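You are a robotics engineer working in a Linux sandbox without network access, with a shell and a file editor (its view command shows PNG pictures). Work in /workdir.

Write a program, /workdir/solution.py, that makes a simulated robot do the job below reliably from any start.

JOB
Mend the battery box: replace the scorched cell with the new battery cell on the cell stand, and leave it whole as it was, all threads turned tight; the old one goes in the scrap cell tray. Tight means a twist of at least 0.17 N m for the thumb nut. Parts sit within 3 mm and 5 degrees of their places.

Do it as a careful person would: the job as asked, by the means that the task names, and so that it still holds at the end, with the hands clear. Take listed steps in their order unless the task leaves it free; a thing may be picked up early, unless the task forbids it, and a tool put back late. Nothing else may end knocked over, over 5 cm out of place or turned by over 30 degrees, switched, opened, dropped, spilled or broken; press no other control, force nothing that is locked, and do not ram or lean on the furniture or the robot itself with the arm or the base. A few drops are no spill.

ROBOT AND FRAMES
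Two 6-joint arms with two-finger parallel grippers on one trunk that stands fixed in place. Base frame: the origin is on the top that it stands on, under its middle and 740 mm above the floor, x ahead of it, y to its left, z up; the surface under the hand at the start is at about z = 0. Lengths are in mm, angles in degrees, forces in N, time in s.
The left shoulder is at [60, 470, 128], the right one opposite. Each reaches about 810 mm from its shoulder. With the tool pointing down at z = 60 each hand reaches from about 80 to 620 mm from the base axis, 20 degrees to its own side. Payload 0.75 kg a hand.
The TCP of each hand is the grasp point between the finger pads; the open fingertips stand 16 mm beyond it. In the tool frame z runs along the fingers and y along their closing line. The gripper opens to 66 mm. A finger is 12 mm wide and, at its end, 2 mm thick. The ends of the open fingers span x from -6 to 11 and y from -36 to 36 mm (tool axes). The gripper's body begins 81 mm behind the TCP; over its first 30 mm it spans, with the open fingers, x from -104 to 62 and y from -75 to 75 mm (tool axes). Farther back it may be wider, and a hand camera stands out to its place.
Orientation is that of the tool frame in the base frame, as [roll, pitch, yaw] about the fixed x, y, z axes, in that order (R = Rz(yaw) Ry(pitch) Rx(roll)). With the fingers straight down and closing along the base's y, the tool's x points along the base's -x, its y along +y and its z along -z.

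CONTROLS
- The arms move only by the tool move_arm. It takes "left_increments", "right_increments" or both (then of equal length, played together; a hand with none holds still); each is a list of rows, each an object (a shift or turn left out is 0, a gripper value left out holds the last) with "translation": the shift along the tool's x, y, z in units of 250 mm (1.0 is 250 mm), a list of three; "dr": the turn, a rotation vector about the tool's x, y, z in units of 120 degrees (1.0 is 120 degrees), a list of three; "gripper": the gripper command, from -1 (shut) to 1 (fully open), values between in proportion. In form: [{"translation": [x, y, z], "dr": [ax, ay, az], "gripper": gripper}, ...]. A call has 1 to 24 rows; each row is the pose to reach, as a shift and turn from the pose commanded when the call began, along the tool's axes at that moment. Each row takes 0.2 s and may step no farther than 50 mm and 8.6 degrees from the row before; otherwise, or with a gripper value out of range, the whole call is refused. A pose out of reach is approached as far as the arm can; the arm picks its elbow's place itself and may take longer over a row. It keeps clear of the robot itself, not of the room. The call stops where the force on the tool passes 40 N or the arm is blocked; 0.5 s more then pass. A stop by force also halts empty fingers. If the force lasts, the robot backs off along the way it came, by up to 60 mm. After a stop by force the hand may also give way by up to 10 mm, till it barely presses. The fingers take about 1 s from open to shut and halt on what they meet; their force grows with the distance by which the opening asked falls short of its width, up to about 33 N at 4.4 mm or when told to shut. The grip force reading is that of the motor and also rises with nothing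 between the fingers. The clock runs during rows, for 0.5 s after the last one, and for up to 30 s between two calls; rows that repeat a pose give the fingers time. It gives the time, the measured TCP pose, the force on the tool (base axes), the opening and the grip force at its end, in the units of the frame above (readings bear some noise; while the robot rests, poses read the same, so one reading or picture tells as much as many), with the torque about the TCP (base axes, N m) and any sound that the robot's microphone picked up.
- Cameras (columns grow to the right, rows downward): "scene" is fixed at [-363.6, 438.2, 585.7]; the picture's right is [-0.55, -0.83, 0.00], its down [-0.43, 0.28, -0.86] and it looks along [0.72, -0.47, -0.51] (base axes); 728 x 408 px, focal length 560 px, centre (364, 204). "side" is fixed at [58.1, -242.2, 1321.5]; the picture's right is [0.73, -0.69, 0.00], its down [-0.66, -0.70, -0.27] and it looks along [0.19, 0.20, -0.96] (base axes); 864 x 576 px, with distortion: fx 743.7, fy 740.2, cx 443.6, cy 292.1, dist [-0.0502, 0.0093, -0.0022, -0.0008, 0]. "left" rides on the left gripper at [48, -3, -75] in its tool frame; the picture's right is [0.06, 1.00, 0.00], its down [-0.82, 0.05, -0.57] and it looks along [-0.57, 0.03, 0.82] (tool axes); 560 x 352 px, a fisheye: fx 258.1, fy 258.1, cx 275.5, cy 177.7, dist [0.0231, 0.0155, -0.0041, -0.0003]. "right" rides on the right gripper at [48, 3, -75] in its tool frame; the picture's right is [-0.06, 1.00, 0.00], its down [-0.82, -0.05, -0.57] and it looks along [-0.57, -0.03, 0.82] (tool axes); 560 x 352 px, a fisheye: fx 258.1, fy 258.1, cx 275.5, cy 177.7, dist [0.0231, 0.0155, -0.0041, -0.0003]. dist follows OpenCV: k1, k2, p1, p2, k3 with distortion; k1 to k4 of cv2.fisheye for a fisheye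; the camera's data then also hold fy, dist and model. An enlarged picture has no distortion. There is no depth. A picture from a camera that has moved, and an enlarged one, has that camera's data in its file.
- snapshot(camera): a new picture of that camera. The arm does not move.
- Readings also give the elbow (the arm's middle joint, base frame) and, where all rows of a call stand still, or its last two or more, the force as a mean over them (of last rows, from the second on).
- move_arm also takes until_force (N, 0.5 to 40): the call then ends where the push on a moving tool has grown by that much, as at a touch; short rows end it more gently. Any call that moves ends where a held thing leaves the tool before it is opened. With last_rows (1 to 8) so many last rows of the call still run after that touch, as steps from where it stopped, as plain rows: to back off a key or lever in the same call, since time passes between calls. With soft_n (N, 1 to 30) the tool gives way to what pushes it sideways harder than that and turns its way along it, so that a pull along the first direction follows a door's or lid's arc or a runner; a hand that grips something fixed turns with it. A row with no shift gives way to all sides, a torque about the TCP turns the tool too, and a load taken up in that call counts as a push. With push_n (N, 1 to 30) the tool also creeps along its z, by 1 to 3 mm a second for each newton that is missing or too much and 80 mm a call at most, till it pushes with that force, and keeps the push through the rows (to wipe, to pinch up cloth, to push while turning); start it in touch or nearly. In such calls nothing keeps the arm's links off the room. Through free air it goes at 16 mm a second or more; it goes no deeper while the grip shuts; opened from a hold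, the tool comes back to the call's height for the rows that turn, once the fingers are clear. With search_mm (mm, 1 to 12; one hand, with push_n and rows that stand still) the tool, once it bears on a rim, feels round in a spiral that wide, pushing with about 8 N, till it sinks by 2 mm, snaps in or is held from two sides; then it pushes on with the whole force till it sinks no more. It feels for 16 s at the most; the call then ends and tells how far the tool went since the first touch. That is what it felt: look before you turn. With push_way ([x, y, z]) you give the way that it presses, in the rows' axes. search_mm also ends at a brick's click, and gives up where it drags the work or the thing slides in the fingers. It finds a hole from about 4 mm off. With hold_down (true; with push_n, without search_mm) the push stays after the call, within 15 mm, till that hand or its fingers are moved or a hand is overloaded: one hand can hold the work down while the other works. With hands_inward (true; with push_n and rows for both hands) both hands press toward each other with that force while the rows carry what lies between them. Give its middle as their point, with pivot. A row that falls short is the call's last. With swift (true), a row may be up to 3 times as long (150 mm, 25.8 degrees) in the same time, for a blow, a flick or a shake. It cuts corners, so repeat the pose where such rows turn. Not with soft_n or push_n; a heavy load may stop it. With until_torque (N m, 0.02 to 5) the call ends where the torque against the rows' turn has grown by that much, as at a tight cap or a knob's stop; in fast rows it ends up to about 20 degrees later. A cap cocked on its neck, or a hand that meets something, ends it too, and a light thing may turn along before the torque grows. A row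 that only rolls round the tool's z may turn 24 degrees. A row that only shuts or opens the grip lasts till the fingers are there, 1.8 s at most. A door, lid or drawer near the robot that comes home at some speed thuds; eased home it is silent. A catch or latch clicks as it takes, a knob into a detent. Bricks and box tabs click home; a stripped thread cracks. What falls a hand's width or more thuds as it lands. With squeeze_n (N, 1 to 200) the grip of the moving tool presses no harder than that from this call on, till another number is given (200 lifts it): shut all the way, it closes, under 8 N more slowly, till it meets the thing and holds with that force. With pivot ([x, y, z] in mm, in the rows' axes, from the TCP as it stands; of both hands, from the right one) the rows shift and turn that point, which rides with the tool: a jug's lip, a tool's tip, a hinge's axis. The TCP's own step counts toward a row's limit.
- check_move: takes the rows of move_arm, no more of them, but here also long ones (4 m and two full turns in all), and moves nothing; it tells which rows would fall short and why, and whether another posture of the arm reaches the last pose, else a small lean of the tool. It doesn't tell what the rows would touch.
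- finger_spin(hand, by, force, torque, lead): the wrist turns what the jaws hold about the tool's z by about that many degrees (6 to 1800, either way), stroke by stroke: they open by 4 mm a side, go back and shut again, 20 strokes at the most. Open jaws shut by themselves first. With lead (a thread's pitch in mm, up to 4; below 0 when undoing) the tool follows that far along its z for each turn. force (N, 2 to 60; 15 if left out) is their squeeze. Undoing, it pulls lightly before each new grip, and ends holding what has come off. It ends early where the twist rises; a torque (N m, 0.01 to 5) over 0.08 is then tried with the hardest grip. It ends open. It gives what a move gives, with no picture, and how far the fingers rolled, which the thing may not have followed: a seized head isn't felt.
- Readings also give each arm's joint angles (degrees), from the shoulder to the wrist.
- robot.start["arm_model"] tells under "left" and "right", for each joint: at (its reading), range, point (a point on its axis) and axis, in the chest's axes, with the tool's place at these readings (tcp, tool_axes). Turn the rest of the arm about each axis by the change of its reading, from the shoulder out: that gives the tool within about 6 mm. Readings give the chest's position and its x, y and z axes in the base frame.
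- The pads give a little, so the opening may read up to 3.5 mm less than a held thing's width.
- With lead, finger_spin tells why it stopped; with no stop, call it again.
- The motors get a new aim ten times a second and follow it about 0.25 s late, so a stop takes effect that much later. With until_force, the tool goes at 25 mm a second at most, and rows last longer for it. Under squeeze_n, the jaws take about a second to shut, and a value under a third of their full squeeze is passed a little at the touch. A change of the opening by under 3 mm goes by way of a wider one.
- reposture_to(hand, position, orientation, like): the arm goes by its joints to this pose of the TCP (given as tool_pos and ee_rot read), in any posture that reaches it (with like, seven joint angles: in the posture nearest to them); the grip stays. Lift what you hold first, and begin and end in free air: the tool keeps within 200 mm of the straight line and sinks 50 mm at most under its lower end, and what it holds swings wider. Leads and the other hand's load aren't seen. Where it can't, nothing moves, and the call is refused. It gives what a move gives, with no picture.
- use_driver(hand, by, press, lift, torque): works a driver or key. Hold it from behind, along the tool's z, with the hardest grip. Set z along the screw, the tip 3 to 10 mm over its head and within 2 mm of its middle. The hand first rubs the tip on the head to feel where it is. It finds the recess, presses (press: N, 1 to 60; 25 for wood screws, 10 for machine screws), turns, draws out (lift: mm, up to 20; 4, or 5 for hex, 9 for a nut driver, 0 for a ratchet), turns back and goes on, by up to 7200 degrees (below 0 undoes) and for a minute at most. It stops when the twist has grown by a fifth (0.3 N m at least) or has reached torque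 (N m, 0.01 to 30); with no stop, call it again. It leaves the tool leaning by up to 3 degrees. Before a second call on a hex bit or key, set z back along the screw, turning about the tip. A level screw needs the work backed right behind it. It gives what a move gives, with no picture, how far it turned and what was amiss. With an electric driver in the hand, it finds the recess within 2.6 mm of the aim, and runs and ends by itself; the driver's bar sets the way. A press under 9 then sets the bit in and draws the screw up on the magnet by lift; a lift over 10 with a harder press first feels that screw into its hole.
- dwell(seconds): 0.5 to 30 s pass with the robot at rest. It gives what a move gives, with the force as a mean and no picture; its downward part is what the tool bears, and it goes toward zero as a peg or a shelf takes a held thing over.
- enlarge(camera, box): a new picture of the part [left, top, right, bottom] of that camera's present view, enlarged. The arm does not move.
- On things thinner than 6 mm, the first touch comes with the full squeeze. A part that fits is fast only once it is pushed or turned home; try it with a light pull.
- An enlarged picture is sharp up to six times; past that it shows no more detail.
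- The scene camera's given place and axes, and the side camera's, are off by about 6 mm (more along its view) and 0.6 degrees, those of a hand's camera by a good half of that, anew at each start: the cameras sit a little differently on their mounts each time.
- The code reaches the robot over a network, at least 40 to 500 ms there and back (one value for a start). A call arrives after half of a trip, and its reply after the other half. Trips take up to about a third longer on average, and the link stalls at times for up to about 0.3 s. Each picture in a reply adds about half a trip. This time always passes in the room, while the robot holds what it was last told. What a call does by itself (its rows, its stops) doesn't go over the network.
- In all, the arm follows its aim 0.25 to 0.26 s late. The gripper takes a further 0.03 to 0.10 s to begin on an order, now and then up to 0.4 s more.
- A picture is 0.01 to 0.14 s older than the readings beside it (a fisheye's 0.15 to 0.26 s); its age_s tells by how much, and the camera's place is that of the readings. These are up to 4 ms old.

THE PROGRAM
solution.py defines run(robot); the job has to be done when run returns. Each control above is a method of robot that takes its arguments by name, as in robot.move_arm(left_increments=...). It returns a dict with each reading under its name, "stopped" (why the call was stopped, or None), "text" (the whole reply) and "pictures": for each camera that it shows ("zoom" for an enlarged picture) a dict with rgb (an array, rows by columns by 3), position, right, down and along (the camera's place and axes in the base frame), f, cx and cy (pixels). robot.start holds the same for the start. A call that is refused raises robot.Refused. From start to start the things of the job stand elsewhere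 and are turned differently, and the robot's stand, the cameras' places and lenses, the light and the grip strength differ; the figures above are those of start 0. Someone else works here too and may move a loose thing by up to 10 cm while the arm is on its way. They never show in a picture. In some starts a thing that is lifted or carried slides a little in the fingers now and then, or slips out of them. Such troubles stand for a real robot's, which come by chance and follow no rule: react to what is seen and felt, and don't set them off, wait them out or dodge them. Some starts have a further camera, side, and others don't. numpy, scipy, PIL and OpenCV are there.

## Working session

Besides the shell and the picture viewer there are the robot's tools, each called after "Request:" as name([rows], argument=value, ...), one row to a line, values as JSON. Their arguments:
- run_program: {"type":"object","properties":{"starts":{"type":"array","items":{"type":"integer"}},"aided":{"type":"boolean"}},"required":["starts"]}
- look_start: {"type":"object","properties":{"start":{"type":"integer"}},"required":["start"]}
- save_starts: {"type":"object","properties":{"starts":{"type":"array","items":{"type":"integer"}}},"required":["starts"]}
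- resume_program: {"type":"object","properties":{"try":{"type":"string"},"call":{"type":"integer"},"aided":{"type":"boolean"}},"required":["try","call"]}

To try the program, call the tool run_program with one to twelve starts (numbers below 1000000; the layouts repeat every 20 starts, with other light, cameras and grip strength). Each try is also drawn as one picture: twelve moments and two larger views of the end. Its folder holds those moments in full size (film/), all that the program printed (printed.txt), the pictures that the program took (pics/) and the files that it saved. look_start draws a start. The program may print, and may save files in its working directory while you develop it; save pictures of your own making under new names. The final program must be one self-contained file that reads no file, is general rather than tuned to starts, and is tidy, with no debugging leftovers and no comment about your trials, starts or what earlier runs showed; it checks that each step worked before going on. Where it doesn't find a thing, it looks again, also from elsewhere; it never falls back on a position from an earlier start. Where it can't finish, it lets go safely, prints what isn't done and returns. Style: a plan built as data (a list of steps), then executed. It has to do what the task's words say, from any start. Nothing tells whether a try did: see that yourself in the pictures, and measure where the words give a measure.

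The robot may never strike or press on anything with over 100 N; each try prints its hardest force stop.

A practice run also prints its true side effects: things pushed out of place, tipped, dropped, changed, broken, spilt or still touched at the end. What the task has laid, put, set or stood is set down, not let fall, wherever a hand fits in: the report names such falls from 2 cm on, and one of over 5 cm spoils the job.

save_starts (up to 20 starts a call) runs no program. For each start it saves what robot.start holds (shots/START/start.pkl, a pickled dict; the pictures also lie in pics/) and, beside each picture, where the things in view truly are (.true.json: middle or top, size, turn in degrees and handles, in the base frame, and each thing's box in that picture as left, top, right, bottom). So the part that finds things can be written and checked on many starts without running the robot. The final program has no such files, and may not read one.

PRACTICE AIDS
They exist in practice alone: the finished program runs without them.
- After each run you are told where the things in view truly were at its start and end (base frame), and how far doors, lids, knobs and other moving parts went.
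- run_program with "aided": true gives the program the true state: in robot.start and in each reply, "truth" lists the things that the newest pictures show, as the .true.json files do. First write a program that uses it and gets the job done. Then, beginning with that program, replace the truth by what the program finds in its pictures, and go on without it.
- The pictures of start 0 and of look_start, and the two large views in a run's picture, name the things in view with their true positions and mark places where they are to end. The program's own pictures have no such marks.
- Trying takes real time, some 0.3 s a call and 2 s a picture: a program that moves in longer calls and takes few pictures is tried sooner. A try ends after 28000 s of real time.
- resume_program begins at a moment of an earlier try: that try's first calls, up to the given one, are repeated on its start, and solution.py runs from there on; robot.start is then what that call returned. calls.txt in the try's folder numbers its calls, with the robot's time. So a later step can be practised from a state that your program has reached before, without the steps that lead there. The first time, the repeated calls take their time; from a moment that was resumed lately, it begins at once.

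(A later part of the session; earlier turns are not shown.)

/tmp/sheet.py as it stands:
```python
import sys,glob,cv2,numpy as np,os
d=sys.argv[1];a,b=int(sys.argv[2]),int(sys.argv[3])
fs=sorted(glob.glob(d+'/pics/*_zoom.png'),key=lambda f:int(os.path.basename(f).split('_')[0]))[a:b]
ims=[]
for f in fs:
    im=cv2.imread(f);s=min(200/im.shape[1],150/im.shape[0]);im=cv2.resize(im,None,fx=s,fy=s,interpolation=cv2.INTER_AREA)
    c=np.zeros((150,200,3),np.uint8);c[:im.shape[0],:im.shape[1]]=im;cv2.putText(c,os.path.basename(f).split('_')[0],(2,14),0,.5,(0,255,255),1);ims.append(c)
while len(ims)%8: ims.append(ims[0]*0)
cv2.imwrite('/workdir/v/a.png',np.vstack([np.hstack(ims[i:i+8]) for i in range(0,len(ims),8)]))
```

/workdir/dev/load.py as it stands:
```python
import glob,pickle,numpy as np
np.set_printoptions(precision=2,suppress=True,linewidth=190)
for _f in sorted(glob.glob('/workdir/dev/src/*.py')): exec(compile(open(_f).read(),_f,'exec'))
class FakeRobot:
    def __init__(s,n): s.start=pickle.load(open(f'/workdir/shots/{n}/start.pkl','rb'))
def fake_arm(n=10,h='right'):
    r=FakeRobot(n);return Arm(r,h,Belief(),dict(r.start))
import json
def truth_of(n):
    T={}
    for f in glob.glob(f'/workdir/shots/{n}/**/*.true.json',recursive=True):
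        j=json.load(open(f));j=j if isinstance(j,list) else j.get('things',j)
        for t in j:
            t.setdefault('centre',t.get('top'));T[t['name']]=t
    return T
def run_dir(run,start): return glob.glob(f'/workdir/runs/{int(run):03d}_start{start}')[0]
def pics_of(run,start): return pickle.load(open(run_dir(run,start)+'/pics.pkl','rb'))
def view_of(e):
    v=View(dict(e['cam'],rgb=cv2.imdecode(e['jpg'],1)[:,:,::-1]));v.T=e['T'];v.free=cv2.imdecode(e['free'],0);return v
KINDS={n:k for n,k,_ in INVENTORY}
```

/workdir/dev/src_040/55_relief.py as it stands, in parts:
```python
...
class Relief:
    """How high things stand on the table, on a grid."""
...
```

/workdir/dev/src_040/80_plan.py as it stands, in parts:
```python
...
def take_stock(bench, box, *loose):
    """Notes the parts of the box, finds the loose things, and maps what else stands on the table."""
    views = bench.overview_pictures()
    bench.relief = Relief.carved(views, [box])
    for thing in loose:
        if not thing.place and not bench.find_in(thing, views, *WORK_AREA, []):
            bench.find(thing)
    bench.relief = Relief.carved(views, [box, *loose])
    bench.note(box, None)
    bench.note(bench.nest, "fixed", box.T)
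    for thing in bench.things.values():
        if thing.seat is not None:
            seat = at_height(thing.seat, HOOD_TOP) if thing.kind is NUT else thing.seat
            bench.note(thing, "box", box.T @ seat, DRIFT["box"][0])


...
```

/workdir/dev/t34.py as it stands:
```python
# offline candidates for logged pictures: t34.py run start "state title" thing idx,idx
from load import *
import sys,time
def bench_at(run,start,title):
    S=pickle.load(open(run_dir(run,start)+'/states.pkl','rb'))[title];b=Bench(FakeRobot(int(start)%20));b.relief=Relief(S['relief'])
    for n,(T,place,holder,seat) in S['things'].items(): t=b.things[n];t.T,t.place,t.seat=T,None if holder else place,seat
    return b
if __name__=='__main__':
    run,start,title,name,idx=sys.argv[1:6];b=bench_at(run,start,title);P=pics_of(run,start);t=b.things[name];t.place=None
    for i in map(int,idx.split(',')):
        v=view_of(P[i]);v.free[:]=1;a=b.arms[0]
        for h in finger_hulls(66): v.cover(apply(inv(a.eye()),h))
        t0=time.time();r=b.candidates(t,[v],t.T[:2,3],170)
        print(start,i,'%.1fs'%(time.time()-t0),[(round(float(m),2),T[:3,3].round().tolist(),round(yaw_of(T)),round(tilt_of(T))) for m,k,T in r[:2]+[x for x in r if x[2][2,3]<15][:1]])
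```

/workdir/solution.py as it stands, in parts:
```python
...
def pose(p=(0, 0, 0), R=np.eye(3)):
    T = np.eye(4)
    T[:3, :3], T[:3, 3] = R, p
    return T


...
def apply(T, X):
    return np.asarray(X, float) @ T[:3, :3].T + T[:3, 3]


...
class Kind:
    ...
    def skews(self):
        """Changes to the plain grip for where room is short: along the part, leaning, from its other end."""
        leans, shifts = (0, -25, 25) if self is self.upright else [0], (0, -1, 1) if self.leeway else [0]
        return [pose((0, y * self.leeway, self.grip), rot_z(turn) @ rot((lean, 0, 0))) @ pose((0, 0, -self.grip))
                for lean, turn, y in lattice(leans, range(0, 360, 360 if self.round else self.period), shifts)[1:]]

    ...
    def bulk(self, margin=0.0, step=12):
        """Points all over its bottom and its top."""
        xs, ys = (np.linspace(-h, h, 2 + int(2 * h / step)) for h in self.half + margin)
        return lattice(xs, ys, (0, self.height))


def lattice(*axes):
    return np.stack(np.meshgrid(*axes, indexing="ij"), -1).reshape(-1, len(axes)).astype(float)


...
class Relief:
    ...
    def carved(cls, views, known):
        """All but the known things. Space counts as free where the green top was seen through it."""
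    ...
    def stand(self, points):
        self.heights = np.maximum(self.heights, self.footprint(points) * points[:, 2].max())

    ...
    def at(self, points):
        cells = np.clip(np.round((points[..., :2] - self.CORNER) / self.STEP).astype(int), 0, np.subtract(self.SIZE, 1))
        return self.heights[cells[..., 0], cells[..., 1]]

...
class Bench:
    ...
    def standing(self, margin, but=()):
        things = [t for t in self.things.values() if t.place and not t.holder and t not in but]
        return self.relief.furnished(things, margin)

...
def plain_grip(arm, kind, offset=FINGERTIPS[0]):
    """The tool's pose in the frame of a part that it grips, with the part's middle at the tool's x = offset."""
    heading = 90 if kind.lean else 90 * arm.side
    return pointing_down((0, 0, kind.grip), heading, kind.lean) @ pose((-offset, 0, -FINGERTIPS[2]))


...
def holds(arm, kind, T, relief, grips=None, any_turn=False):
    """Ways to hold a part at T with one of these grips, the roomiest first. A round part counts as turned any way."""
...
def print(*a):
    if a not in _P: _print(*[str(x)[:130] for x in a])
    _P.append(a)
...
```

```bash
cd /workdir && for s in 3027 3009 3019 3014 3016; do echo "#### $s"; grep -E -A4 "identify new cell" runs/043_start$s/log.txt | grep -E "cands|mv |TROUBLE" | cut -c1-150; grep -E "TROUBLE|FAIL|!!" runs/043_start$s/log.txt | cut -c1-100; done; echo; awk '/== stage/{p=1} p' runs/043_start3024/log.txt | cut -c1-150 | sed -n '1,26p'
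```

```text
#### 3027
 179.1 c107     mv l [269.2 451.7 312. ] h-5 err [ 1.6 -2.1 -4.2] F-6.4 o65.9 top 312 
 187.9 c109     mv r [  52.2 -185.7  154. ] h92 err [ 5.7 -1.1 -4.2] F-2.8 o65.9 top 276 
 189.2 c111     cands [(0.99, 0, [50.0, -130.0, 1.0], 0, 0), (0.31, 0, [50.0, -123.0, -1.0], -1, 1), (0.24, 1, [71.0, -114.0, 2.0], -83, 0)]
 459.5 c273     mv l [269.2 451.7 312. ] h-5 err [ 1.  -0.9 -3.8] F-5.3 o65.9 top 312 
 467.8 c275     mv r [ 193.1 -348.9  224. ] h147 err [ 2.5 -2.1  2.2] F3.6 o65.9 top 293 
 469.0 c277     cands [(0.92, 0, [90.0, -329.0, 5.0], -3, 2), (0.24, 1, [71.0, -323.0, -4.0], 73, 1), (0.22, 1, [89.0, -305.0, 2.0], -18, 0)]
#### 3009
 202.6 c107     mv l [269.2 451.7 312. ] h-5 err [-2.6  0.9 -2.6] F-4.4 o66.1 top 312 
 207.0 c108     mv r [ 255.3 -173.   194. ] h57 err [ 4.1 -2.2 -3.8] F-4.1 o66.1 top 283 
 208.4 c110     cands [(0.97, 0, [329.0, -61.0, 2.0], 2, 0), (0.47, 1, [342.0, -40.0, -0.0], -31, 0), (0.43, 0, [335.0, -52.0, -3.0], -2, 0)]
 506.2 c271     mv l [269.2 451.7 312. ] h-5 err [-1.2  0.1 -0.7] F-6.5 o66.1 top 312 
 513.4 c273     mv r [ 235.1 -428.3  250.4] h118 err [ 2.  -1.8  1.2] F4.6 o65.8 top 305 
 516.1 c274     mv r [ 235.1 -428.3  120.5] h118 err [-0.3  0.8 -2. ] F3.1 o65.8  
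 517.6 c276     cands [(0.35, 1, [110.0, -362.0, -0.0], 132, 0), (0.2, 0, [135.0, -349.0, -6.0], 4, 1), (0.18, 1, [133.0, -374.0, 1.0], 167, 0)]
 522.4 c277     mv r [ 227.5 -404.1  144. ] h126 err [-1.8 -0.4  1.4] F-4.4 o65.8 top 144 
 523.8 c279     cands [(0.81, 0, [144.0, -333.0, 5.0], -18, 2), (0.36, 1, [125.0, -310.0, 3.0], 40, 1), (0.22, 1, [142.0, -329.0, 2.0], -129, 0)]
#### 3019
 184.4 c118     mv l [269.2 451.7 312. ] h-5 err [-3.7  4.4  1.9] F-4.6 o66.0 top 312 
 191.0 c120     mv r [ 234.3 -425.1  242.2] h119 err [-2.2  1.9  3.2] F4.2 o66.0 top 304 
 193.2 c121     mv r [ 234.3 -425.1  144. ] h119 err [ 0.4 -0.5 -2.4] F3.4 o66.0  
 194.2 c123     cands [(0.99, 0, [182.0, -327.0, 1.0], 1, 1), (0.99, 0, [182.0, -327.0, 1.0], 3, 1), (0.41, 1, [169.0, -306.0, -1.0], 32, 0)]
 434.8 c294     mv l [269.2 451.7 312. ] h-5 err [-3.5  3.2 -0.4] F-3.6 o66.0 top 312 
 437.8 c295     mv r [ 221.8 -353.8  144. ] h36 err [ 1.6 -2.5 -1.7] F4.3 o66.0 top 276 
 438.9 c297     cands [(0.9, 0, [251.0, -335.0, 6.0], 2, 1), (0.22, 1, [270.0, -319.0, -0.0], -48, 0), (0.18, 1, [269.0, -325.0, -2.0], -62, 0)]
 102.1 c67  p25 l box fixed FAIL 0.00/0.00 n0 [0. 0. 0. 0. 0. 0.] at [ 304.5 -114.6    0. ] tilt 0.4
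 353.6 c244 p80 l box fixed FAIL 0.00/0.00 n0 [0. 0. 0. 0. 0. 0.] at [ 305.9 -114.7    0.1] tilt 0.4
#### 3014
 177.4 c103     mv l [269.2 451.7 312. ] h-5 err [ 0.6  0.2 -3.3] F-4.4 o66.0 top 312 
 182.3 c104     mv r [ 227.7 -147.4  194. ] h63 err [ 4.6 -2.8 -3.1] F-3.2 o66.0 top 282 
 183.6 c106     cands [(0.96, 0, [290.0, -27.0, 3.0], 0, 1), (0.47, 1, [300.0, -6.0, 2.0], -25, 1), (0.32, 0, [295.0, -15.0, -3.0], 0, 1)]
 440.6 c262     mv l [269.2 451.7 312. ] h-5 err [-0.6  0.5 -3.3] F-5.7 o66.0 top 312 
 448.7 c264     mv r [ 192.1 -347.7  144. ] h148 err [ 4.  -1.8  1.3] F2.3 o66.0 top 295 
 450.0 c266     cands [(0.85, 0, [105.0, -276.0, 6.0], -1, 2), (0.48, 1, [76.0, -250.0, -1.0], 48, 1), (0.41, 1, [79.0, -253.0, 4.0], 48, 1)]
#### 3016
 158.5 c107     mv l [269.2 451.7 312. ] h-5 err [ 0.7  0.5 -4.1] F-5.6 o65.9 top 312 
 165.6 c109     mv r [  50.8 -200.9  144. ] h92 err [ 7.  -3.6 -6.5] F-2.7 o65.9 top 280 
 166.6 c111     cands [(0.99, 0, [50.0, -168.0, -0.0], 0, 0), (0.24, 1, [29.0, -155.0, 1.0], 86, 0), (0.23, 1, [50.0, -158.0, -4.0], 1, 0)]
 388.3 c274     mv l [269.2 451.7 312. ] h-5 err [ 0.6  0.6 -5.1] F-5.7 o65.9 top 312 
 396.0 c276     mv r [ 223.3 -394.3  224. ] h130 err [ 1.1 -1.9  1.2] F3.7 o65.9 top 301 
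 397.1 c278     cands [(0.92, 0, [142.0, -326.0, 5.0], -9, 2), (0.33, 0, [134.0, -320.0, -4.0], -1, 1), (0.27, 1, [129.0, -313.0, 1.0], 45, 0)]

 169.4 c111 == stage cpu 25
 169.4 c111 cands [(0.88, 0, [103.0, -322.0, -2.0], 0, 0), (0.87, 0, [102.0, -322.0, -1.0], 0, 0), (0.85, 0, [102.0, -322.0, -0.0], 0, 0)]
 169.4 c111 > pick_up new cell
 169.4 c111   hold [-6.4  0.   3.   0.  25.  -0. ] overlap 0
 169.4 c111   > straddle right new cell
 179.9 c113     mv r [ 239.1 -232.4  125.9] h-175 err [-0.7  1.3 -0.2] F1.5 o37.9 top 251 
 181.1 c114     mv r [ 239.1 -232.4  118. ] h-175 err [-0.4  0.  -3.2] F4.1 o37.9  
 182.2 c116     p41 r new cell table ok 0.93 n406 [ 1.9 -0.5 -0.4  0.4  0.1 -0.1] at [ 228.6 -231.4    0. ] tilt 0.0  TRUE [ 227. -236.   33.] tilt 0 
 184.7 c117     mv r [ 218.7 -232.2   98. ] h-175 err [-0.2 -0.3 -1.8] F3.9 o37.9  
 186.6 c118     mv r [ 218.7 -232.2   72. ] h-175 err [-0.6  0.4  0.1] F5.0 o37.9  
 187.8 c119     mv r [ 218.7 -232.2   66. ] h-175 err [ 0.1  0.5 -0.2] F3.7 o37.9  
 188.8 c120     mv r [ 218.7 -232.2   61.5] h-175 err [ 0.4 -0.1 -0.2] F4.7 o37.9  
 194.1 c127     p42 r new cell table ok 0.98 n208 [ 0.8  1.1 -0.9  0.1  0.   0.1] at [ 227.9 -230.7   -0. ] tilt 0.0  TRUE [ 227. -236.   33.] tilt 0 
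 196.4 c128     mv r [ 218.  -231.5   78. ] h-175 err [-0.7 -0.9  0.7] F-6.0 o37.9  
 197.6 c129     mv r [ 218.  -231.5   72. ] h-175 err [ 0.8 -0.2 -0.3] F4.7 o37.9  
 198.6 c130     mv r [ 218.  -231.5   66. ] h-175 err [ 0.2 -0.1  0.2] F4.9 o37.9  
 199.6 c131     mv r [ 218.  -231.5   61.5] h-175 err [ 0.2 -0.1  0.2] F4.5 o37.9  
 204.1 c137     p43 r new cell table ok 0.97 n208 [-0.   0.3 -0.2  0.   0.   0. ] at [ 227.7 -230.7   -0. ] tilt 0.0  TRUE [ 227. -236.   33.] tilt 0 
 204.1 c137   > take_hold right new cell
 207.3 c139   mv r [ 218.7 -231.7   78.8] h-175 err [-0.2 -1.8 -0. ] F-6.1 o16.8  
 208.4 c141   p44 r new cell hand ok 0.92 n142 [ 0.2  0.1 -0.   0.  -0.1 -0. ] at [ 227.4 -232.7   20.2] tilt 0.1 in [-17.   -0.2  57. ] TRUE [ 227. -
 208.4 c141 mv r [  71.7 -334.4  353.8] h70 err [ 146.8  101.1 -274.8] F-5.8 o16.8 top 356 
 208.4 c141 mv r [  71.7 -334.4  353.8] h70 err [ 146.8  101.1 -274.8] F-5.8 o16.8 top 356 
 208.4 c141 mv r [  71.7 -334.4  353.8] h70 err [ 146.8  101.1 -274.8] F-5.8 o16.8 top 356 
 208.4 c141 == set down what is held cpu 30
 208.4 c141 > set_down right
```

```bash
cd /workdir/dev && python3 - <<'E'
from load import *
ims=[]
for run,s,t in ((43,3024,'stage'),(43,3027,'stage'),(43,3027,'fetch')):
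    S=pickle.load(open(run_dir(run,s)+'/states.pkl','rb'))[t];h=S['standing']
    im=cv2.applyColorMap(np.uint8(np.clip(h/280*255,0,255)),cv2.COLORMAP_JET);im=cv2.resize(im,None,fx=4,fy=4,interpolation=0)
    c=((np.array([100,-330])-Relief.CORNER)/10*4+2).astype(int);cv2.circle(im,(int(c[1]),int(c[0])),10,(255,255,255),1);ims.append(im[::-1,::-1][:,60:])
cv2.imwrite('/workdir/v/a.png',np.hstack(ims))
E
```

```text
(no output)
```

View /workdir/v/a.png

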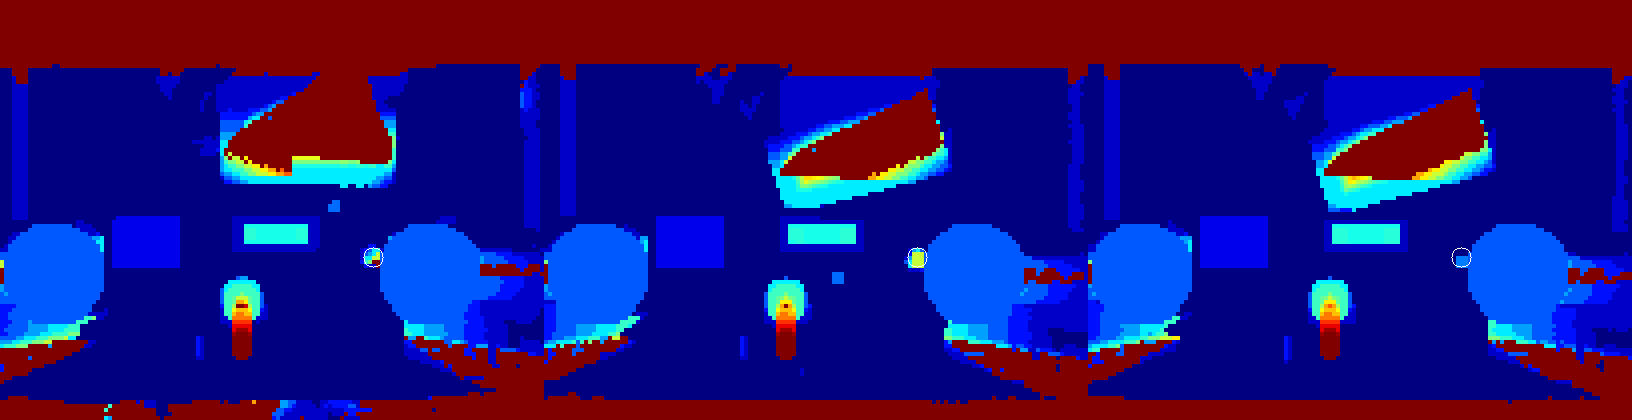

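```bash
cd /workdir/dev && python3 - <<'E'
s=open('src/80_plan.py').read()
a='''    bench.relief = Relief.carved(views, [box, *loose])
'''
b=a+'''    for thing in loose:
        if thing.T[2, 3] > 2:       # it is on a stand, which stays when it is taken
            bench.relief.stand(apply(thing.T, thing.kind.bulk(17) * (1, 1, 0.2)))
'''
assert a in s;open('src/80_plan.py','w').write(s.replace(a,b))
E
cat > t52.py <<'E'
from t34 import *
for s in (3027,3019):
    b=bench_at(43,s,'fetch');P=pics_of(43,s);k=[i for i,e in enumerate(P) if 'tray' in e['tag']][1]
    views=[view_of(e) for e in P[k-38:k] if len(e['cam'].get('dist',()))==4];b.overview_pictures=lambda:views
    t=b.things;take_stock(b,t['box'],t['tray'],t['new cell']);c=t['new cell'];a=b.arms[0]
    print(s,len(views),c.T[:3,3],b.relief.at(c.T[:3,3]+lattice((-40,-20,0,20,40),[10],[0])),[(round(h.overlap),h.rank) for h in holds(a,c.kind,c.T,b.standing(0,[c]),[k@plain_grip(a,c.kind) for k in [pose(),*c.kind.skews()]])[:4]])
E
python3 t52.py && ./mk.sh final && cp ../solution.py final_044.py && rm -rf src_044 && cp -r src src_044 && awk 'length>120' ../solution.py | wc -l; python3 -m pyflakes ../solution.py 2>&1 | head; grep -nE "open\(|pickle|truth" ../solution.py
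```

```text
3027 17 [  90.31 -328.87    4.94] [ 0.   18.85 18.85 18.85  0.  ] [(0, 1), (0, 1), (0, 1), (0, 1)]
3019 16 [ 251.18 -335.33    5.48] [ 0.   18.86 18.86 18.86  0.  ] [(0, 0), (0, 0), (0, 0), (0, 0)]
1822 solution.py
0
python3.13: No module named pyflakes
```

```bash
cd /workdir && cmp solution.py dev/final_044.py && echo "solution = final_044" && tail -5 solution.py && ls runs | tail -3
```

```text
solution = final_044
            for last_step in RETREAT:
                attempt(bench, *last_step)
            print("Not done:", "; ".join(title for title, *_ in PLAN[done:-1]))
            return
    print("Done: the cell is replaced, the box closed and both nuts are tight.")
043_start3019
043_start3024
043_start3027
```

Request:
run_program(starts=[4003,4004,4005,4006,4009,4010,4011,4012,4013,4015,4017,4019])

```text
start 4003: the program ran to its end; ended at 1733 s after 966 calls; force stops 0; side effects: none; picture: runs/044_start4003/film.png
truly, at the start (base frame, mm): battery cell middle [268.0, -173.0, 33.0], turned 84.0 degrees; battery hood middle [210.0, -40.0, 63.0], turned -90.0 degrees; thumb nut middle [210.0, 26.0, 109.0], turned -90.0 degrees; thumb nut middle [210.0, -106.0, 109.0], turned -90.0 degrees; scrap cell tray top [190.0, 290.0, 3.0], turned -90.0 degrees; battery box leaflet middle [447.0, 42.0, 133.0], turned -73.0 degrees; cell carrier middle [210.0, -40.0, 60.0], turned -90.0 degrees; cell stand middle [150.0, -280.0, 9.0], turned -90.0 degrees; scrap cell tray middle [190.0, 290.0, 15.0], turned -90.0 degrees; steel weight middle [-65.0, 160.0, 10.0], turned -92.0 degrees
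truly, at the end (base frame, mm): battery cell middle [210.0, -62.0, 45.0], turned 117.0 degrees; battery hood middle [210.0, -40.0, 63.0], turned -90.0 degrees; thumb nut middle [211.0, 26.0, 109.0], turned -167.0 degrees; thumb nut middle [210.0, -106.0, 109.0], turned -67.0 degrees; scorched cell middle [191.0, 289.0, 37.0], turned -130.0 degrees; scrap cell tray top [190.0, 290.0, 3.0], turned -90.0 degrees; scrap cell tray middle [190.0, 290.0, 15.0], turned -90.0 degrees; cell stand middle [150.0, -280.0, 9.0], turned -90.0 degrees
Done: the cell is replaced, the box closed and both nuts are tight.

start 4004: the program ran to its end; ended at 1959 s after 971 calls; force stops 0; side effects: none; picture: runs/044_start4004/film.png
truly, at the start (base frame, mm): battery cell middle [227.0, -236.0, 33.0], turned -121.0 degrees; battery hood middle [160.0, -90.0, 63.0], turned -90.0 degrees; thumb nut middle [160.0, -24.0, 109.0], turned -90.0 degrees; thumb nut middle [160.0, -156.0, 109.0], turned -90.0 degrees; scrap cell tray top [140.0, 240.0, 3.0], turned -90.0 degrees; battery box leaflet middle [382.0, -170.0, 133.0], turned -91.0 degrees; cell stand middle [100.0, -330.0, 9.0], turned -90.0 degrees; scrap cell tray middle [140.0, 240.0, 15.0], turned -90.0 degrees; cell carrier middle [160.0, -90.0, 60.0], turned -90.0 degrees; fan yoke middle [305.0, 845.0, 56.0], turned -90.0 degrees
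truly, at the end (base frame, mm): battery cell middle [160.0, -113.0, 45.0], turned -81.0 degrees; battery hood middle [159.0, -90.0, 63.0], turned -90.0 degrees; thumb nut middle [161.0, -24.0, 109.0], turned -14.0 degrees; thumb nut middle [160.0, -156.0, 109.0], turned -22.0 degrees; scorched cell middle [139.0, 241.0, 37.0], turned -70.0 degrees; scrap cell tray top [140.0, 240.0, 3.0], turned -90.0 degrees; cell stand middle [100.0, -330.0, 9.0], turned -90.0 degrees; battery box leaflet middle [382.0, -170.0, 133.0], turned -91.0 degrees; scrap cell tray middle [140.0, 240.0, 15.0], turned -90.0 degrees
Done: the cell is replaced, the box closed and both nuts are tight.

start 4005: the program ran to its end; ended at 3767 s after 1478 calls; force stops 0; side effects: none; picture: runs/044_start4005/film.png
truly, at the start (base frame, mm): battery cell middle [115.0, -69.0, 33.0], turned -176.0 degrees; battery hood middle [210.0, -90.0, 63.0], turned -90.0 degrees; thumb nut middle [210.0, -24.0, 109.0], turned -90.0 degrees; thumb nut middle [210.0, -156.0, 109.0], turned -90.0 degrees; scrap cell tray top [190.0, 240.0, 3.0], turned -90.0 degrees; battery box leaflet middle [417.0, -230.0, 133.0], turned -110.0 degrees; cell carrier middle [210.0, -90.0, 60.0], turned -90.0 degrees; cell stand middle [150.0, -330.0, 9.0], turned -90.0 degrees; scrap cell tray middle [190.0, 240.0, 15.0], turned -90.0 degrees
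truly, at the end (base frame, mm): battery cell middle [210.0, -90.0, 45.0], turned -90.0 degrees; battery cell middle [210.0, -114.0, 45.0], turned -136.0 degrees; contact bar middle [210.0, -90.0, 84.0], turned -90.0 degrees; protection board middle [210.0, -90.0, 93.0], turned -90.0 degrees; battery hood middle [210.0, -90.0, 63.0], turned -90.0 degrees; thumb nut middle [211.0, -24.0, 109.0], turned 23.0 degrees; thumb nut middle [210.0, -156.0, 109.0], turned -22.0 degrees; scorched cell middle [189.0, 239.0, 37.0], turned -90.0 degrees; scrap cell tray top [190.0, 240.0, 3.0], turned -90.0 degrees; battery box leaflet middle [417.0, -230.0, 133.0], turned -110.0 degrees; cell stand middle [150.0, -330.0, 9.0], turned -90.0 degrees; scrap cell tray middle [190.0, 240.0, 15.0], turned -90.0 degrees
put back the spacer: the spacer is not seen where it should be
put back the spacer: the spacer is nowhere to be seen
put back the spacer: the spacer is nowhere to be seen
put back the spacer: the spacer is nowhere to be seen
Done: the cell is replaced, the box closed and both nuts are tight.

start 4006: the program ran to its end; ended at 1488 s after 960 calls; force stops 0; side effects: none; picture: runs/044_start4006/film.png
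truly, at the start (base frame, mm): battery cell middle [219.0, -232.0, 33.0], turned 147.0 degrees; battery hood middle [210.0, -90.0, 63.0], turned -90.0 degrees; thumb nut middle [210.0, -24.0, 109.0], turned -90.0 degrees; thumb nut middle [210.0, -156.0, 109.0], turned -90.0 degrees; scrap cell tray top [190.0, 240.0, 3.0], turned -90.0 degrees; battery box leaflet middle [502.0, 18.0, 133.0], turned -96.0 degrees; cell carrier middle [210.0, -90.0, 60.0], turned -90.0 degrees; scrap cell tray middle [190.0, 240.0, 15.0], turned -90.0 degrees; cell stand middle [150.0, -330.0, 9.0], turned -90.0 degrees
truly, at the end (base frame, mm): battery cell middle [210.0, -112.0, 45.0], turned -170.0 degrees; battery hood middle [210.0, -90.0, 63.0], turned -90.0 degrees; thumb nut middle [211.0, -24.0, 109.0], turned 47.0 degrees; thumb nut middle [209.0, -156.0, 109.0], turned 158.0 degrees; scorched cell middle [190.0, 240.0, 37.0], turned -110.0 degrees; scrap cell tray top [190.0, 240.0, 3.0], turned -90.0 degrees; cell stand middle [150.0, -330.0, 9.0], turned -90.0 degrees; scrap cell tray middle [190.0, 240.0, 15.0], turned -90.0 degrees
Done: the cell is replaced, the box closed and both nuts are tight.

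start 4009: the program ran to its end; ended at 1601 s after 993 calls; force stops 0; side effects: none; picture: runs/044_start4009/film.png
truly, at the start (base frame, mm): battery cell middle [335.0, -53.0, 33.0], turned 150.0 degrees; battery hood middle [210.0, -90.0, 63.0], turned -90.0 degrees; thumb nut middle [210.0, -24.0, 109.0], turned -90.0 degrees; thumb nut middle [210.0, -156.0, 109.0], turned -90.0 degrees; scrap cell tray top [190.0, 240.0, 3.0], turned -90.0 degrees; battery box leaflet middle [506.0, -58.0, 133.0], turned -96.0 degrees; cell carrier middle [210.0, -90.0, 60.0], turned -90.0 degrees; cell stand middle [150.0, -330.0, 9.0], turned -90.0 degrees; scrap cell tray middle [190.0, 240.0, 15.0], turned -90.0 degrees
truly, at the end (base frame, mm): battery cell middle [209.0, -114.0, 45.0], turned -170.0 degrees; battery hood middle [210.0, -91.0, 63.0], turned -90.0 degrees; thumb nut middle [211.0, -24.0, 109.0], turned -24.0 degrees; thumb nut middle [209.0, -156.0, 109.0], turned 104.0 degrees; scorched cell middle [191.0, 238.0, 37.0], turned -50.0 degrees; scrap cell tray top [190.0, 240.0, 3.0], turned -90.0 degrees; cell stand middle [150.0, -330.0, 9.0], turned -90.0 degrees; scrap cell tray middle [190.0, 240.0, 15.0], turned -90.0 degrees
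Done: the cell is replaced, the box closed and both nuts are tight.

start 4010: the program ran to its end; ended at 1626 s after 1058 calls; force stops 0; side effects: none; picture: runs/044_start4010/film.png
truly, at the start (base frame, mm): battery cell middle [155.0, -224.0, 33.0], turned 30.0 degrees; battery hood middle [210.0, -40.0, 63.0], turned -90.0 degrees; thumb nut middle [210.0, 26.0, 109.0], turned -90.0 degrees; thumb nut middle [210.0, -106.0, 109.0], turned -90.0 degrees; scrap cell tray top [190.0, 290.0, 3.0], turned -90.0 degrees; battery box leaflet middle [477.0, -81.0, 133.0], turned -92.0 degrees; cell carrier middle [210.0, -40.0, 60.0], turned -90.0 degrees; cell stand middle [150.0, -280.0, 9.0], turned -90.0 degrees; scrap cell tray middle [190.0, 290.0, 15.0], turned -90.0 degrees; steel weight middle [-65.0, 160.0, 10.0], turned -92.0 degrees
truly, at the end (base frame, mm): battery cell middle [210.0, -62.0, 45.0], turned 52.0 degrees; battery hood middle [209.0, -39.0, 63.0], turned -90.0 degrees; thumb nut middle [211.0, 26.0, 109.0], turned 122.0 degrees; thumb nut middle [209.0, -106.0, 109.0], turned -110.0 degrees; scorched cell middle [189.0, 289.0, 37.0], turned -129.0 degrees; scrap cell tray top [190.0, 290.0, 3.0], turned -90.0 degrees; scrap cell tray middle [190.0, 290.0, 15.0], turned -90.0 degrees; cell stand middle [150.0, -280.0, 9.0], turned -90.0 degrees
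take off the contact bar: the bar has slipped out of the fingers
take off the contact bar: stopped in row 2 (right hand): the held thing left the tool; the commanded pose is now the measured one
put back the board: the board is not seen where it should be
Done: the cell is replaced, the box closed and both nuts are tight.

start 4011: the program ran to its end; ended at 1706 s after 965 calls; force stops 0; side effects: none; picture: runs/044_start4011/film.png
truly, at the start (base frame, mm): battery cell middle [78.0, -137.0, 33.0], turned -86.0 degrees; battery hood middle [210.0, -90.0, 63.0], turned -90.0 degrees; thumb nut middle [210.0, -24.0, 109.0], turned -90.0 degrees; thumb nut middle [210.0, -156.0, 109.0], turned -90.0 degrees; scrap cell tray top [190.0, 240.0, 3.0], turned -90.0 degrees; battery box leaflet middle [395.0, -146.0, 133.0], turned -85.0 degrees; cell carrier middle [210.0, -90.0, 60.0], turned -90.0 degrees; scrap cell tray middle [190.0, 240.0, 15.0], turned -90.0 degrees; cell stand middle [150.0, -330.0, 9.0], turned -90.0 degrees
truly, at the end (base frame, mm): battery cell middle [210.0, -113.0, 45.0], turned -86.0 degrees; battery hood middle [210.0, -90.0, 63.0], turned -90.0 degrees; thumb nut middle [211.0, -24.0, 109.0], turned -15.0 degrees; thumb nut middle [210.0, -156.0, 109.0], turned -14.0 degrees; scorched cell middle [190.0, 240.0, 37.0], turned -130.0 degrees; scrap cell tray top [190.0, 240.0, 3.0], turned -90.0 degrees; cell stand middle [150.0, -330.0, 9.0], turned -90.0 degrees; scrap cell tray middle [190.0, 240.0, 15.0], turned -90.0 degrees; battery box leaflet middle [395.0, -146.0, 133.0], turned -85.0 degrees
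Done: the cell is replaced, the box closed and both nuts are tight.

start 4012: the program ran to its end; ended at 1510 s after 972 calls; force stops 0; side effects: none; picture: runs/044_start4012/film.png
truly, at the start (base frame, mm): battery cell middle [339.0, -268.0, 33.0], turned -19.0 degrees; battery hood middle [310.0, -90.0, 63.0], turned -90.0 degrees; thumb nut middle [310.0, -24.0, 109.0], turned -90.0 degrees; thumb nut middle [310.0, -156.0, 109.0], turned -90.0 degrees; scrap cell tray top [290.0, 240.0, 3.0], turned -90.0 degrees; cell carrier middle [310.0, -90.0, 60.0], turned -90.0 degrees; scrap cell tray middle [290.0, 240.0, 15.0], turned -90.0 degrees; battery box leaflet middle [541.0, -213.0, 133.0], turned -72.0 degrees; cell stand middle [250.0, -330.0, 9.0], turned -90.0 degrees; steel weight middle [35.0, 110.0, 10.0], turned -92.0 degrees
truly, at the end (base frame, mm): battery cell middle [310.0, -113.0, 45.0], turned 23.0 degrees; battery hood middle [310.0, -90.0, 63.0], turned -90.0 degrees; thumb nut middle [311.0, -24.0, 109.0], turned -36.0 degrees; thumb nut middle [309.0, -156.0, 109.0], turned 144.0 degrees; scorched cell middle [291.0, 239.0, 37.0], turned -50.0 degrees; scrap cell tray top [290.0, 240.0, 3.0], turned -90.0 degrees; cell stand middle [250.0, -330.0, 9.0], turned -90.0 degrees; scrap cell tray middle [290.0, 240.0, 15.0], turned -90.0 degrees; battery box leaflet middle [541.0, -213.0, 133.0], turned -72.0 degrees
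Done: the cell is replaced, the box closed and both nuts are tight.

start 4013: the program ran to its end; ended at 1521 s after 959 calls; force stops 0; side effects: none; picture: runs/044_start4013/film.png
truly, at the start (base frame, mm): battery cell middle [88.0, -163.0, 33.0], turned 5.0 degrees; battery hood middle [210.0, -90.0, 63.0], turned -90.0 degrees; thumb nut middle [210.0, -24.0, 109.0], turned -90.0 degrees; thumb nut middle [210.0, -156.0, 109.0], turned -90.0 degrees; scrap cell tray top [190.0, 240.0, 3.0], turned -90.0 degrees; battery box leaflet middle [448.0, -5.0, 133.0], turned -103.0 degrees; cell carrier middle [210.0, -90.0, 60.0], turned -90.0 degrees; cell stand middle [150.0, -330.0, 9.0], turned -90.0 degrees; scrap cell tray middle [190.0, 240.0, 15.0], turned -90.0 degrees; steel weight middle [-65.0, 110.0, 10.0], turned -92.0 degrees
truly, at the end (base frame, mm): battery cell middle [209.0, -112.0, 45.0], turned 5.0 degrees; battery hood middle [210.0, -90.0, 63.0], turned -90.0 degrees; thumb nut middle [211.0, -24.0, 109.0], turned 161.0 degrees; thumb nut middle [209.0, -156.0, 109.0], turned 85.0 degrees; scorched cell middle [190.0, 240.0, 37.0], turned -108.0 degrees; scrap cell tray top [190.0, 240.0, 3.0], turned -90.0 degrees; cell stand middle [150.0, -330.0, 9.0], turned -90.0 degrees; scrap cell tray middle [190.0, 240.0, 15.0], turned -90.0 degrees
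Done: the cell is replaced, the box closed and both nuts are tight.

start 4015: the program ran to its end; ended at 1509 s after 985 calls; force stops 0; side effects: none; picture: runs/044_start4015/film.png
truly, at the start (base frame, mm): battery cell middle [133.0, -38.0, 33.0], turned -88.0 degrees; battery hood middle [310.0, -40.0, 63.0], turned -90.0 degrees; thumb nut middle [310.0, 26.0, 109.0], turned -90.0 degrees; thumb nut middle [310.0, -106.0, 109.0], turned -90.0 degrees; scrap cell tray top [290.0, 290.0, 3.0], turned -90.0 degrees; scrap cell tray middle [290.0, 290.0, 15.0], turned -90.0 degrees; cell carrier middle [310.0, -40.0, 60.0], turned -90.0 degrees; cell stand middle [250.0, -280.0, 9.0], turned -90.0 degrees; battery box leaflet middle [548.0, -35.0, 133.0], turned -74.0 degrees; steel weight middle [35.0, 160.0, 10.0], turned -92.0 degrees
truly, at the end (base frame, mm): battery cell middle [310.0, -63.0, 45.0], turned -70.0 degrees; battery hood middle [310.0, -40.0, 63.0], turned -90.0 degrees; thumb nut middle [311.0, 26.0, 109.0], turned -162.0 degrees; thumb nut middle [309.0, -106.0, 109.0], turned 163.0 degrees; scorched cell middle [289.0, 290.0, 37.0], turned -70.0 degrees; scrap cell tray top [290.0, 290.0, 3.0], turned -90.0 degrees; scrap cell tray middle [290.0, 290.0, 15.0], turned -90.0 degrees; cell stand middle [250.0, -280.0, 9.0], turned -90.0 degrees
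put back the spacer: the spacer is not seen where it should be
Done: the cell is replaced, the box closed and both nuts are tight.

start 4017: the program ran to its end; ended at 1526 s after 969 calls; force stops 0; side effects: none; picture: runs/044_start4017/film.png
truly, at the start (base frame, mm): battery cell middle [55.0, -125.0, 33.0], turned -149.0 degrees; battery hood middle [210.0, -90.0, 63.0], turned -90.0 degrees; thumb nut middle [210.0, -24.0, 109.0], turned -90.0 degrees; thumb nut middle [210.0, -156.0, 109.0], turned -90.0 degrees; scrap cell tray top [190.0, 240.0, 3.0], turned -90.0 degrees; battery box leaflet middle [409.0, -169.0, 133.0], turned -103.0 degrees; cell carrier middle [210.0, -90.0, 60.0], turned -90.0 degrees; cell stand middle [150.0, -330.0, 9.0], turned -90.0 degrees; scrap cell tray middle [190.0, 240.0, 15.0], turned -90.0 degrees; steel weight middle [-65.0, 110.0, 10.0], turned -92.0 degrees
truly, at the end (base frame, mm): battery cell middle [210.0, -113.0, 45.0], turned -149.0 degrees; battery hood middle [210.0, -90.0, 63.0], turned -90.0 degrees; thumb nut middle [211.0, -24.0, 109.0], turned 161.0 degrees; thumb nut middle [210.0, -156.0, 109.0], turned -22.0 degrees; scorched cell middle [192.0, 237.0, 37.0], turned 51.0 degrees; scrap cell tray top [190.0, 240.0, 3.0], turned -90.0 degrees; cell stand middle [150.0, -330.0, 9.0], turned -90.0 degrees; scrap cell tray middle [190.0, 240.0, 15.0], turned -90.0 degrees; battery box leaflet middle [409.0, -169.0, 133.0], turned -103.0 degrees
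Done: the cell is replaced, the box closed and both nuts are tight.

start 4019: the program ran to its end; ended at 1541 s after 962 calls; force stops 0; side effects: none; picture: runs/044_start4019/film.png
truly, at the start (base frame, mm): battery cell middle [180.0, -323.0, 33.0], turned 27.0 degrees; battery hood middle [310.0, -90.0, 63.0], turned -90.0 degrees; thumb nut middle [310.0, -24.0, 109.0], turned -90.0 degrees; thumb nut middle [310.0, -156.0, 109.0], turned -90.0 degrees; scrap cell tray top [290.0, 240.0, 3.0], turned -90.0 degrees; cell carrier middle [310.0, -90.0, 60.0], turned -90.0 degrees; cell stand middle [250.0, -330.0, 9.0], turned -90.0 degrees; scrap cell tray middle [290.0, 240.0, 15.0], turned -90.0 degrees; battery box leaflet middle [590.0, 22.0, 133.0], turned -82.0 degrees; steel weight middle [35.0, 110.0, 10.0], turned -92.0 degrees
truly, at the end (base frame, mm): battery cell middle [310.0, -113.0, 45.0], turned 63.0 degrees; battery hood middle [310.0, -91.0, 63.0], turned -90.0 degrees; thumb nut middle [311.0, -24.0, 109.0], turned -37.0 degrees; thumb nut middle [309.0, -156.0, 109.0], turned -17.0 degrees; scorched cell middle [290.0, 239.0, 37.0], turned -90.0 degrees; scrap cell tray top [290.0, 240.0, 3.0], turned -90.0 degrees; cell stand middle [250.0, -330.0, 9.0], turned -90.0 degrees; scrap cell tray middle [290.0, 240.0, 15.0], turned -90.0 degrees
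Done: the cell is replaced, the box closed and both nuts are tight.
```

```bash
cd /workdir; cat > /tmp/tail.py <<'E'
import sys,glob,cv2,numpy as np,os
rows=[]
for s in (4005,4010,4015):
    fs=sorted(glob.glob(f'/workdir/runs/044_start{s}/pics/*_zoom.png'),key=lambda f:int(os.path.basename(f).split('_')[0]))[-68:-38]
    ims=[]
    for f in fs:
        im=cv2.imread(f);k=min(160/im.shape[1],150/im.shape[0]);im=cv2.resize(im,None,fx=k,fy=k,interpolation=cv2.INTER_AREA)
        c=np.zeros((150,160,3),np.uint8);c[:im.shape[0],:im.shape[1]]=im;cv2.putText(c,f"{s}:"+os.path.basename(f).split('_')[0],(2,14),0,.45,(0,255,255),1);ims.append(c)
    rows+=[np.hstack(ims[i:i+10]) for i in range(0,30,10)]
cv2.imwrite('/workdir/v/check_044.png',np.vstack(rows))
E
python3 /tmp/tail.py
```

```text
(no output)
```

View /workdir/v/check_044.png

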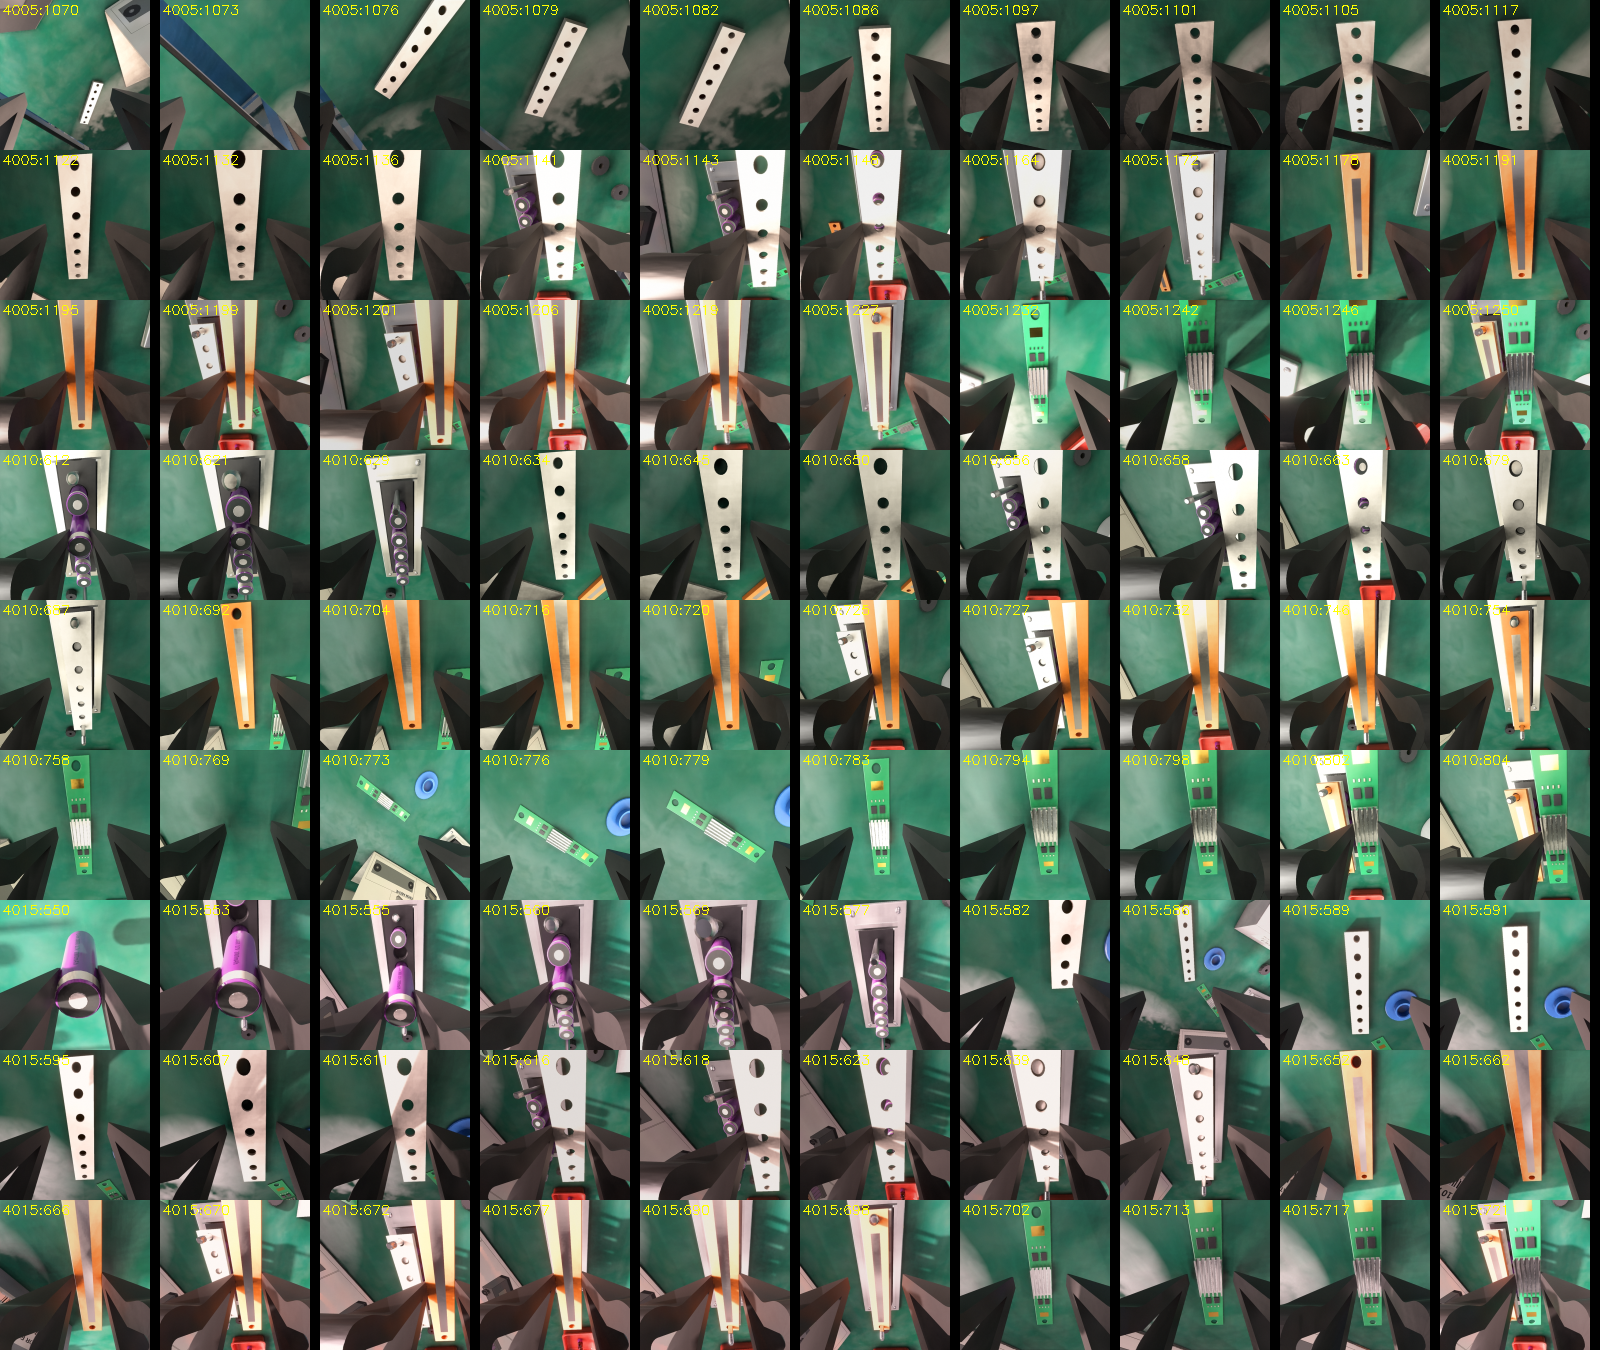

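View /workdir/runs/044_start4005/film.png

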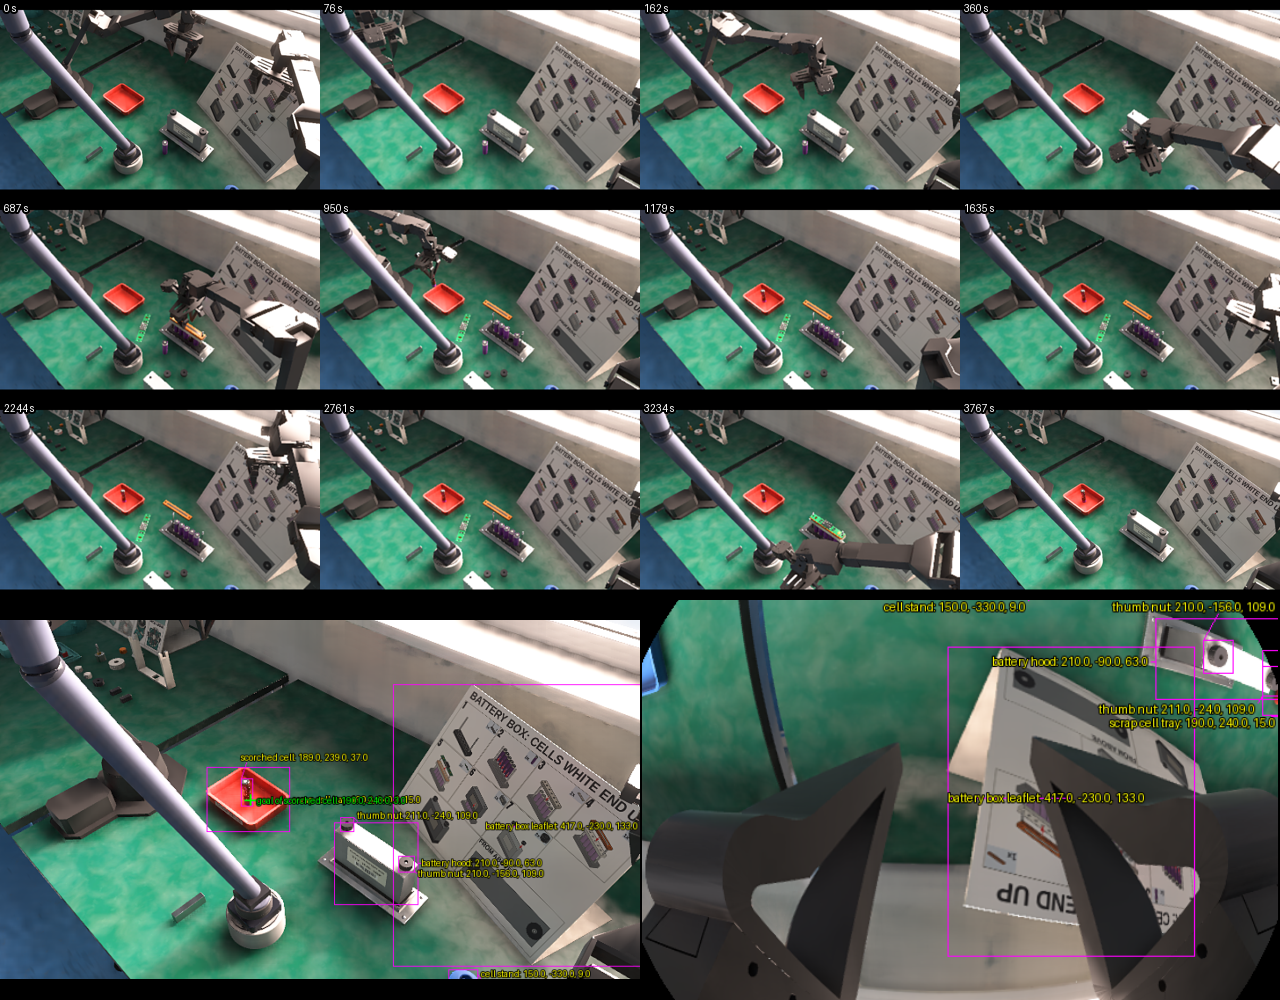

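```bash
cd /workdir && python3 /tmp/sheet.py runs/044_start4005 76 116; cmp solution.py dev/final_044.py && cmp solution.py runs/044_start4005/solution.py && echo "solution.py is the validated build"
```

```text
solution.py is the validated build
```

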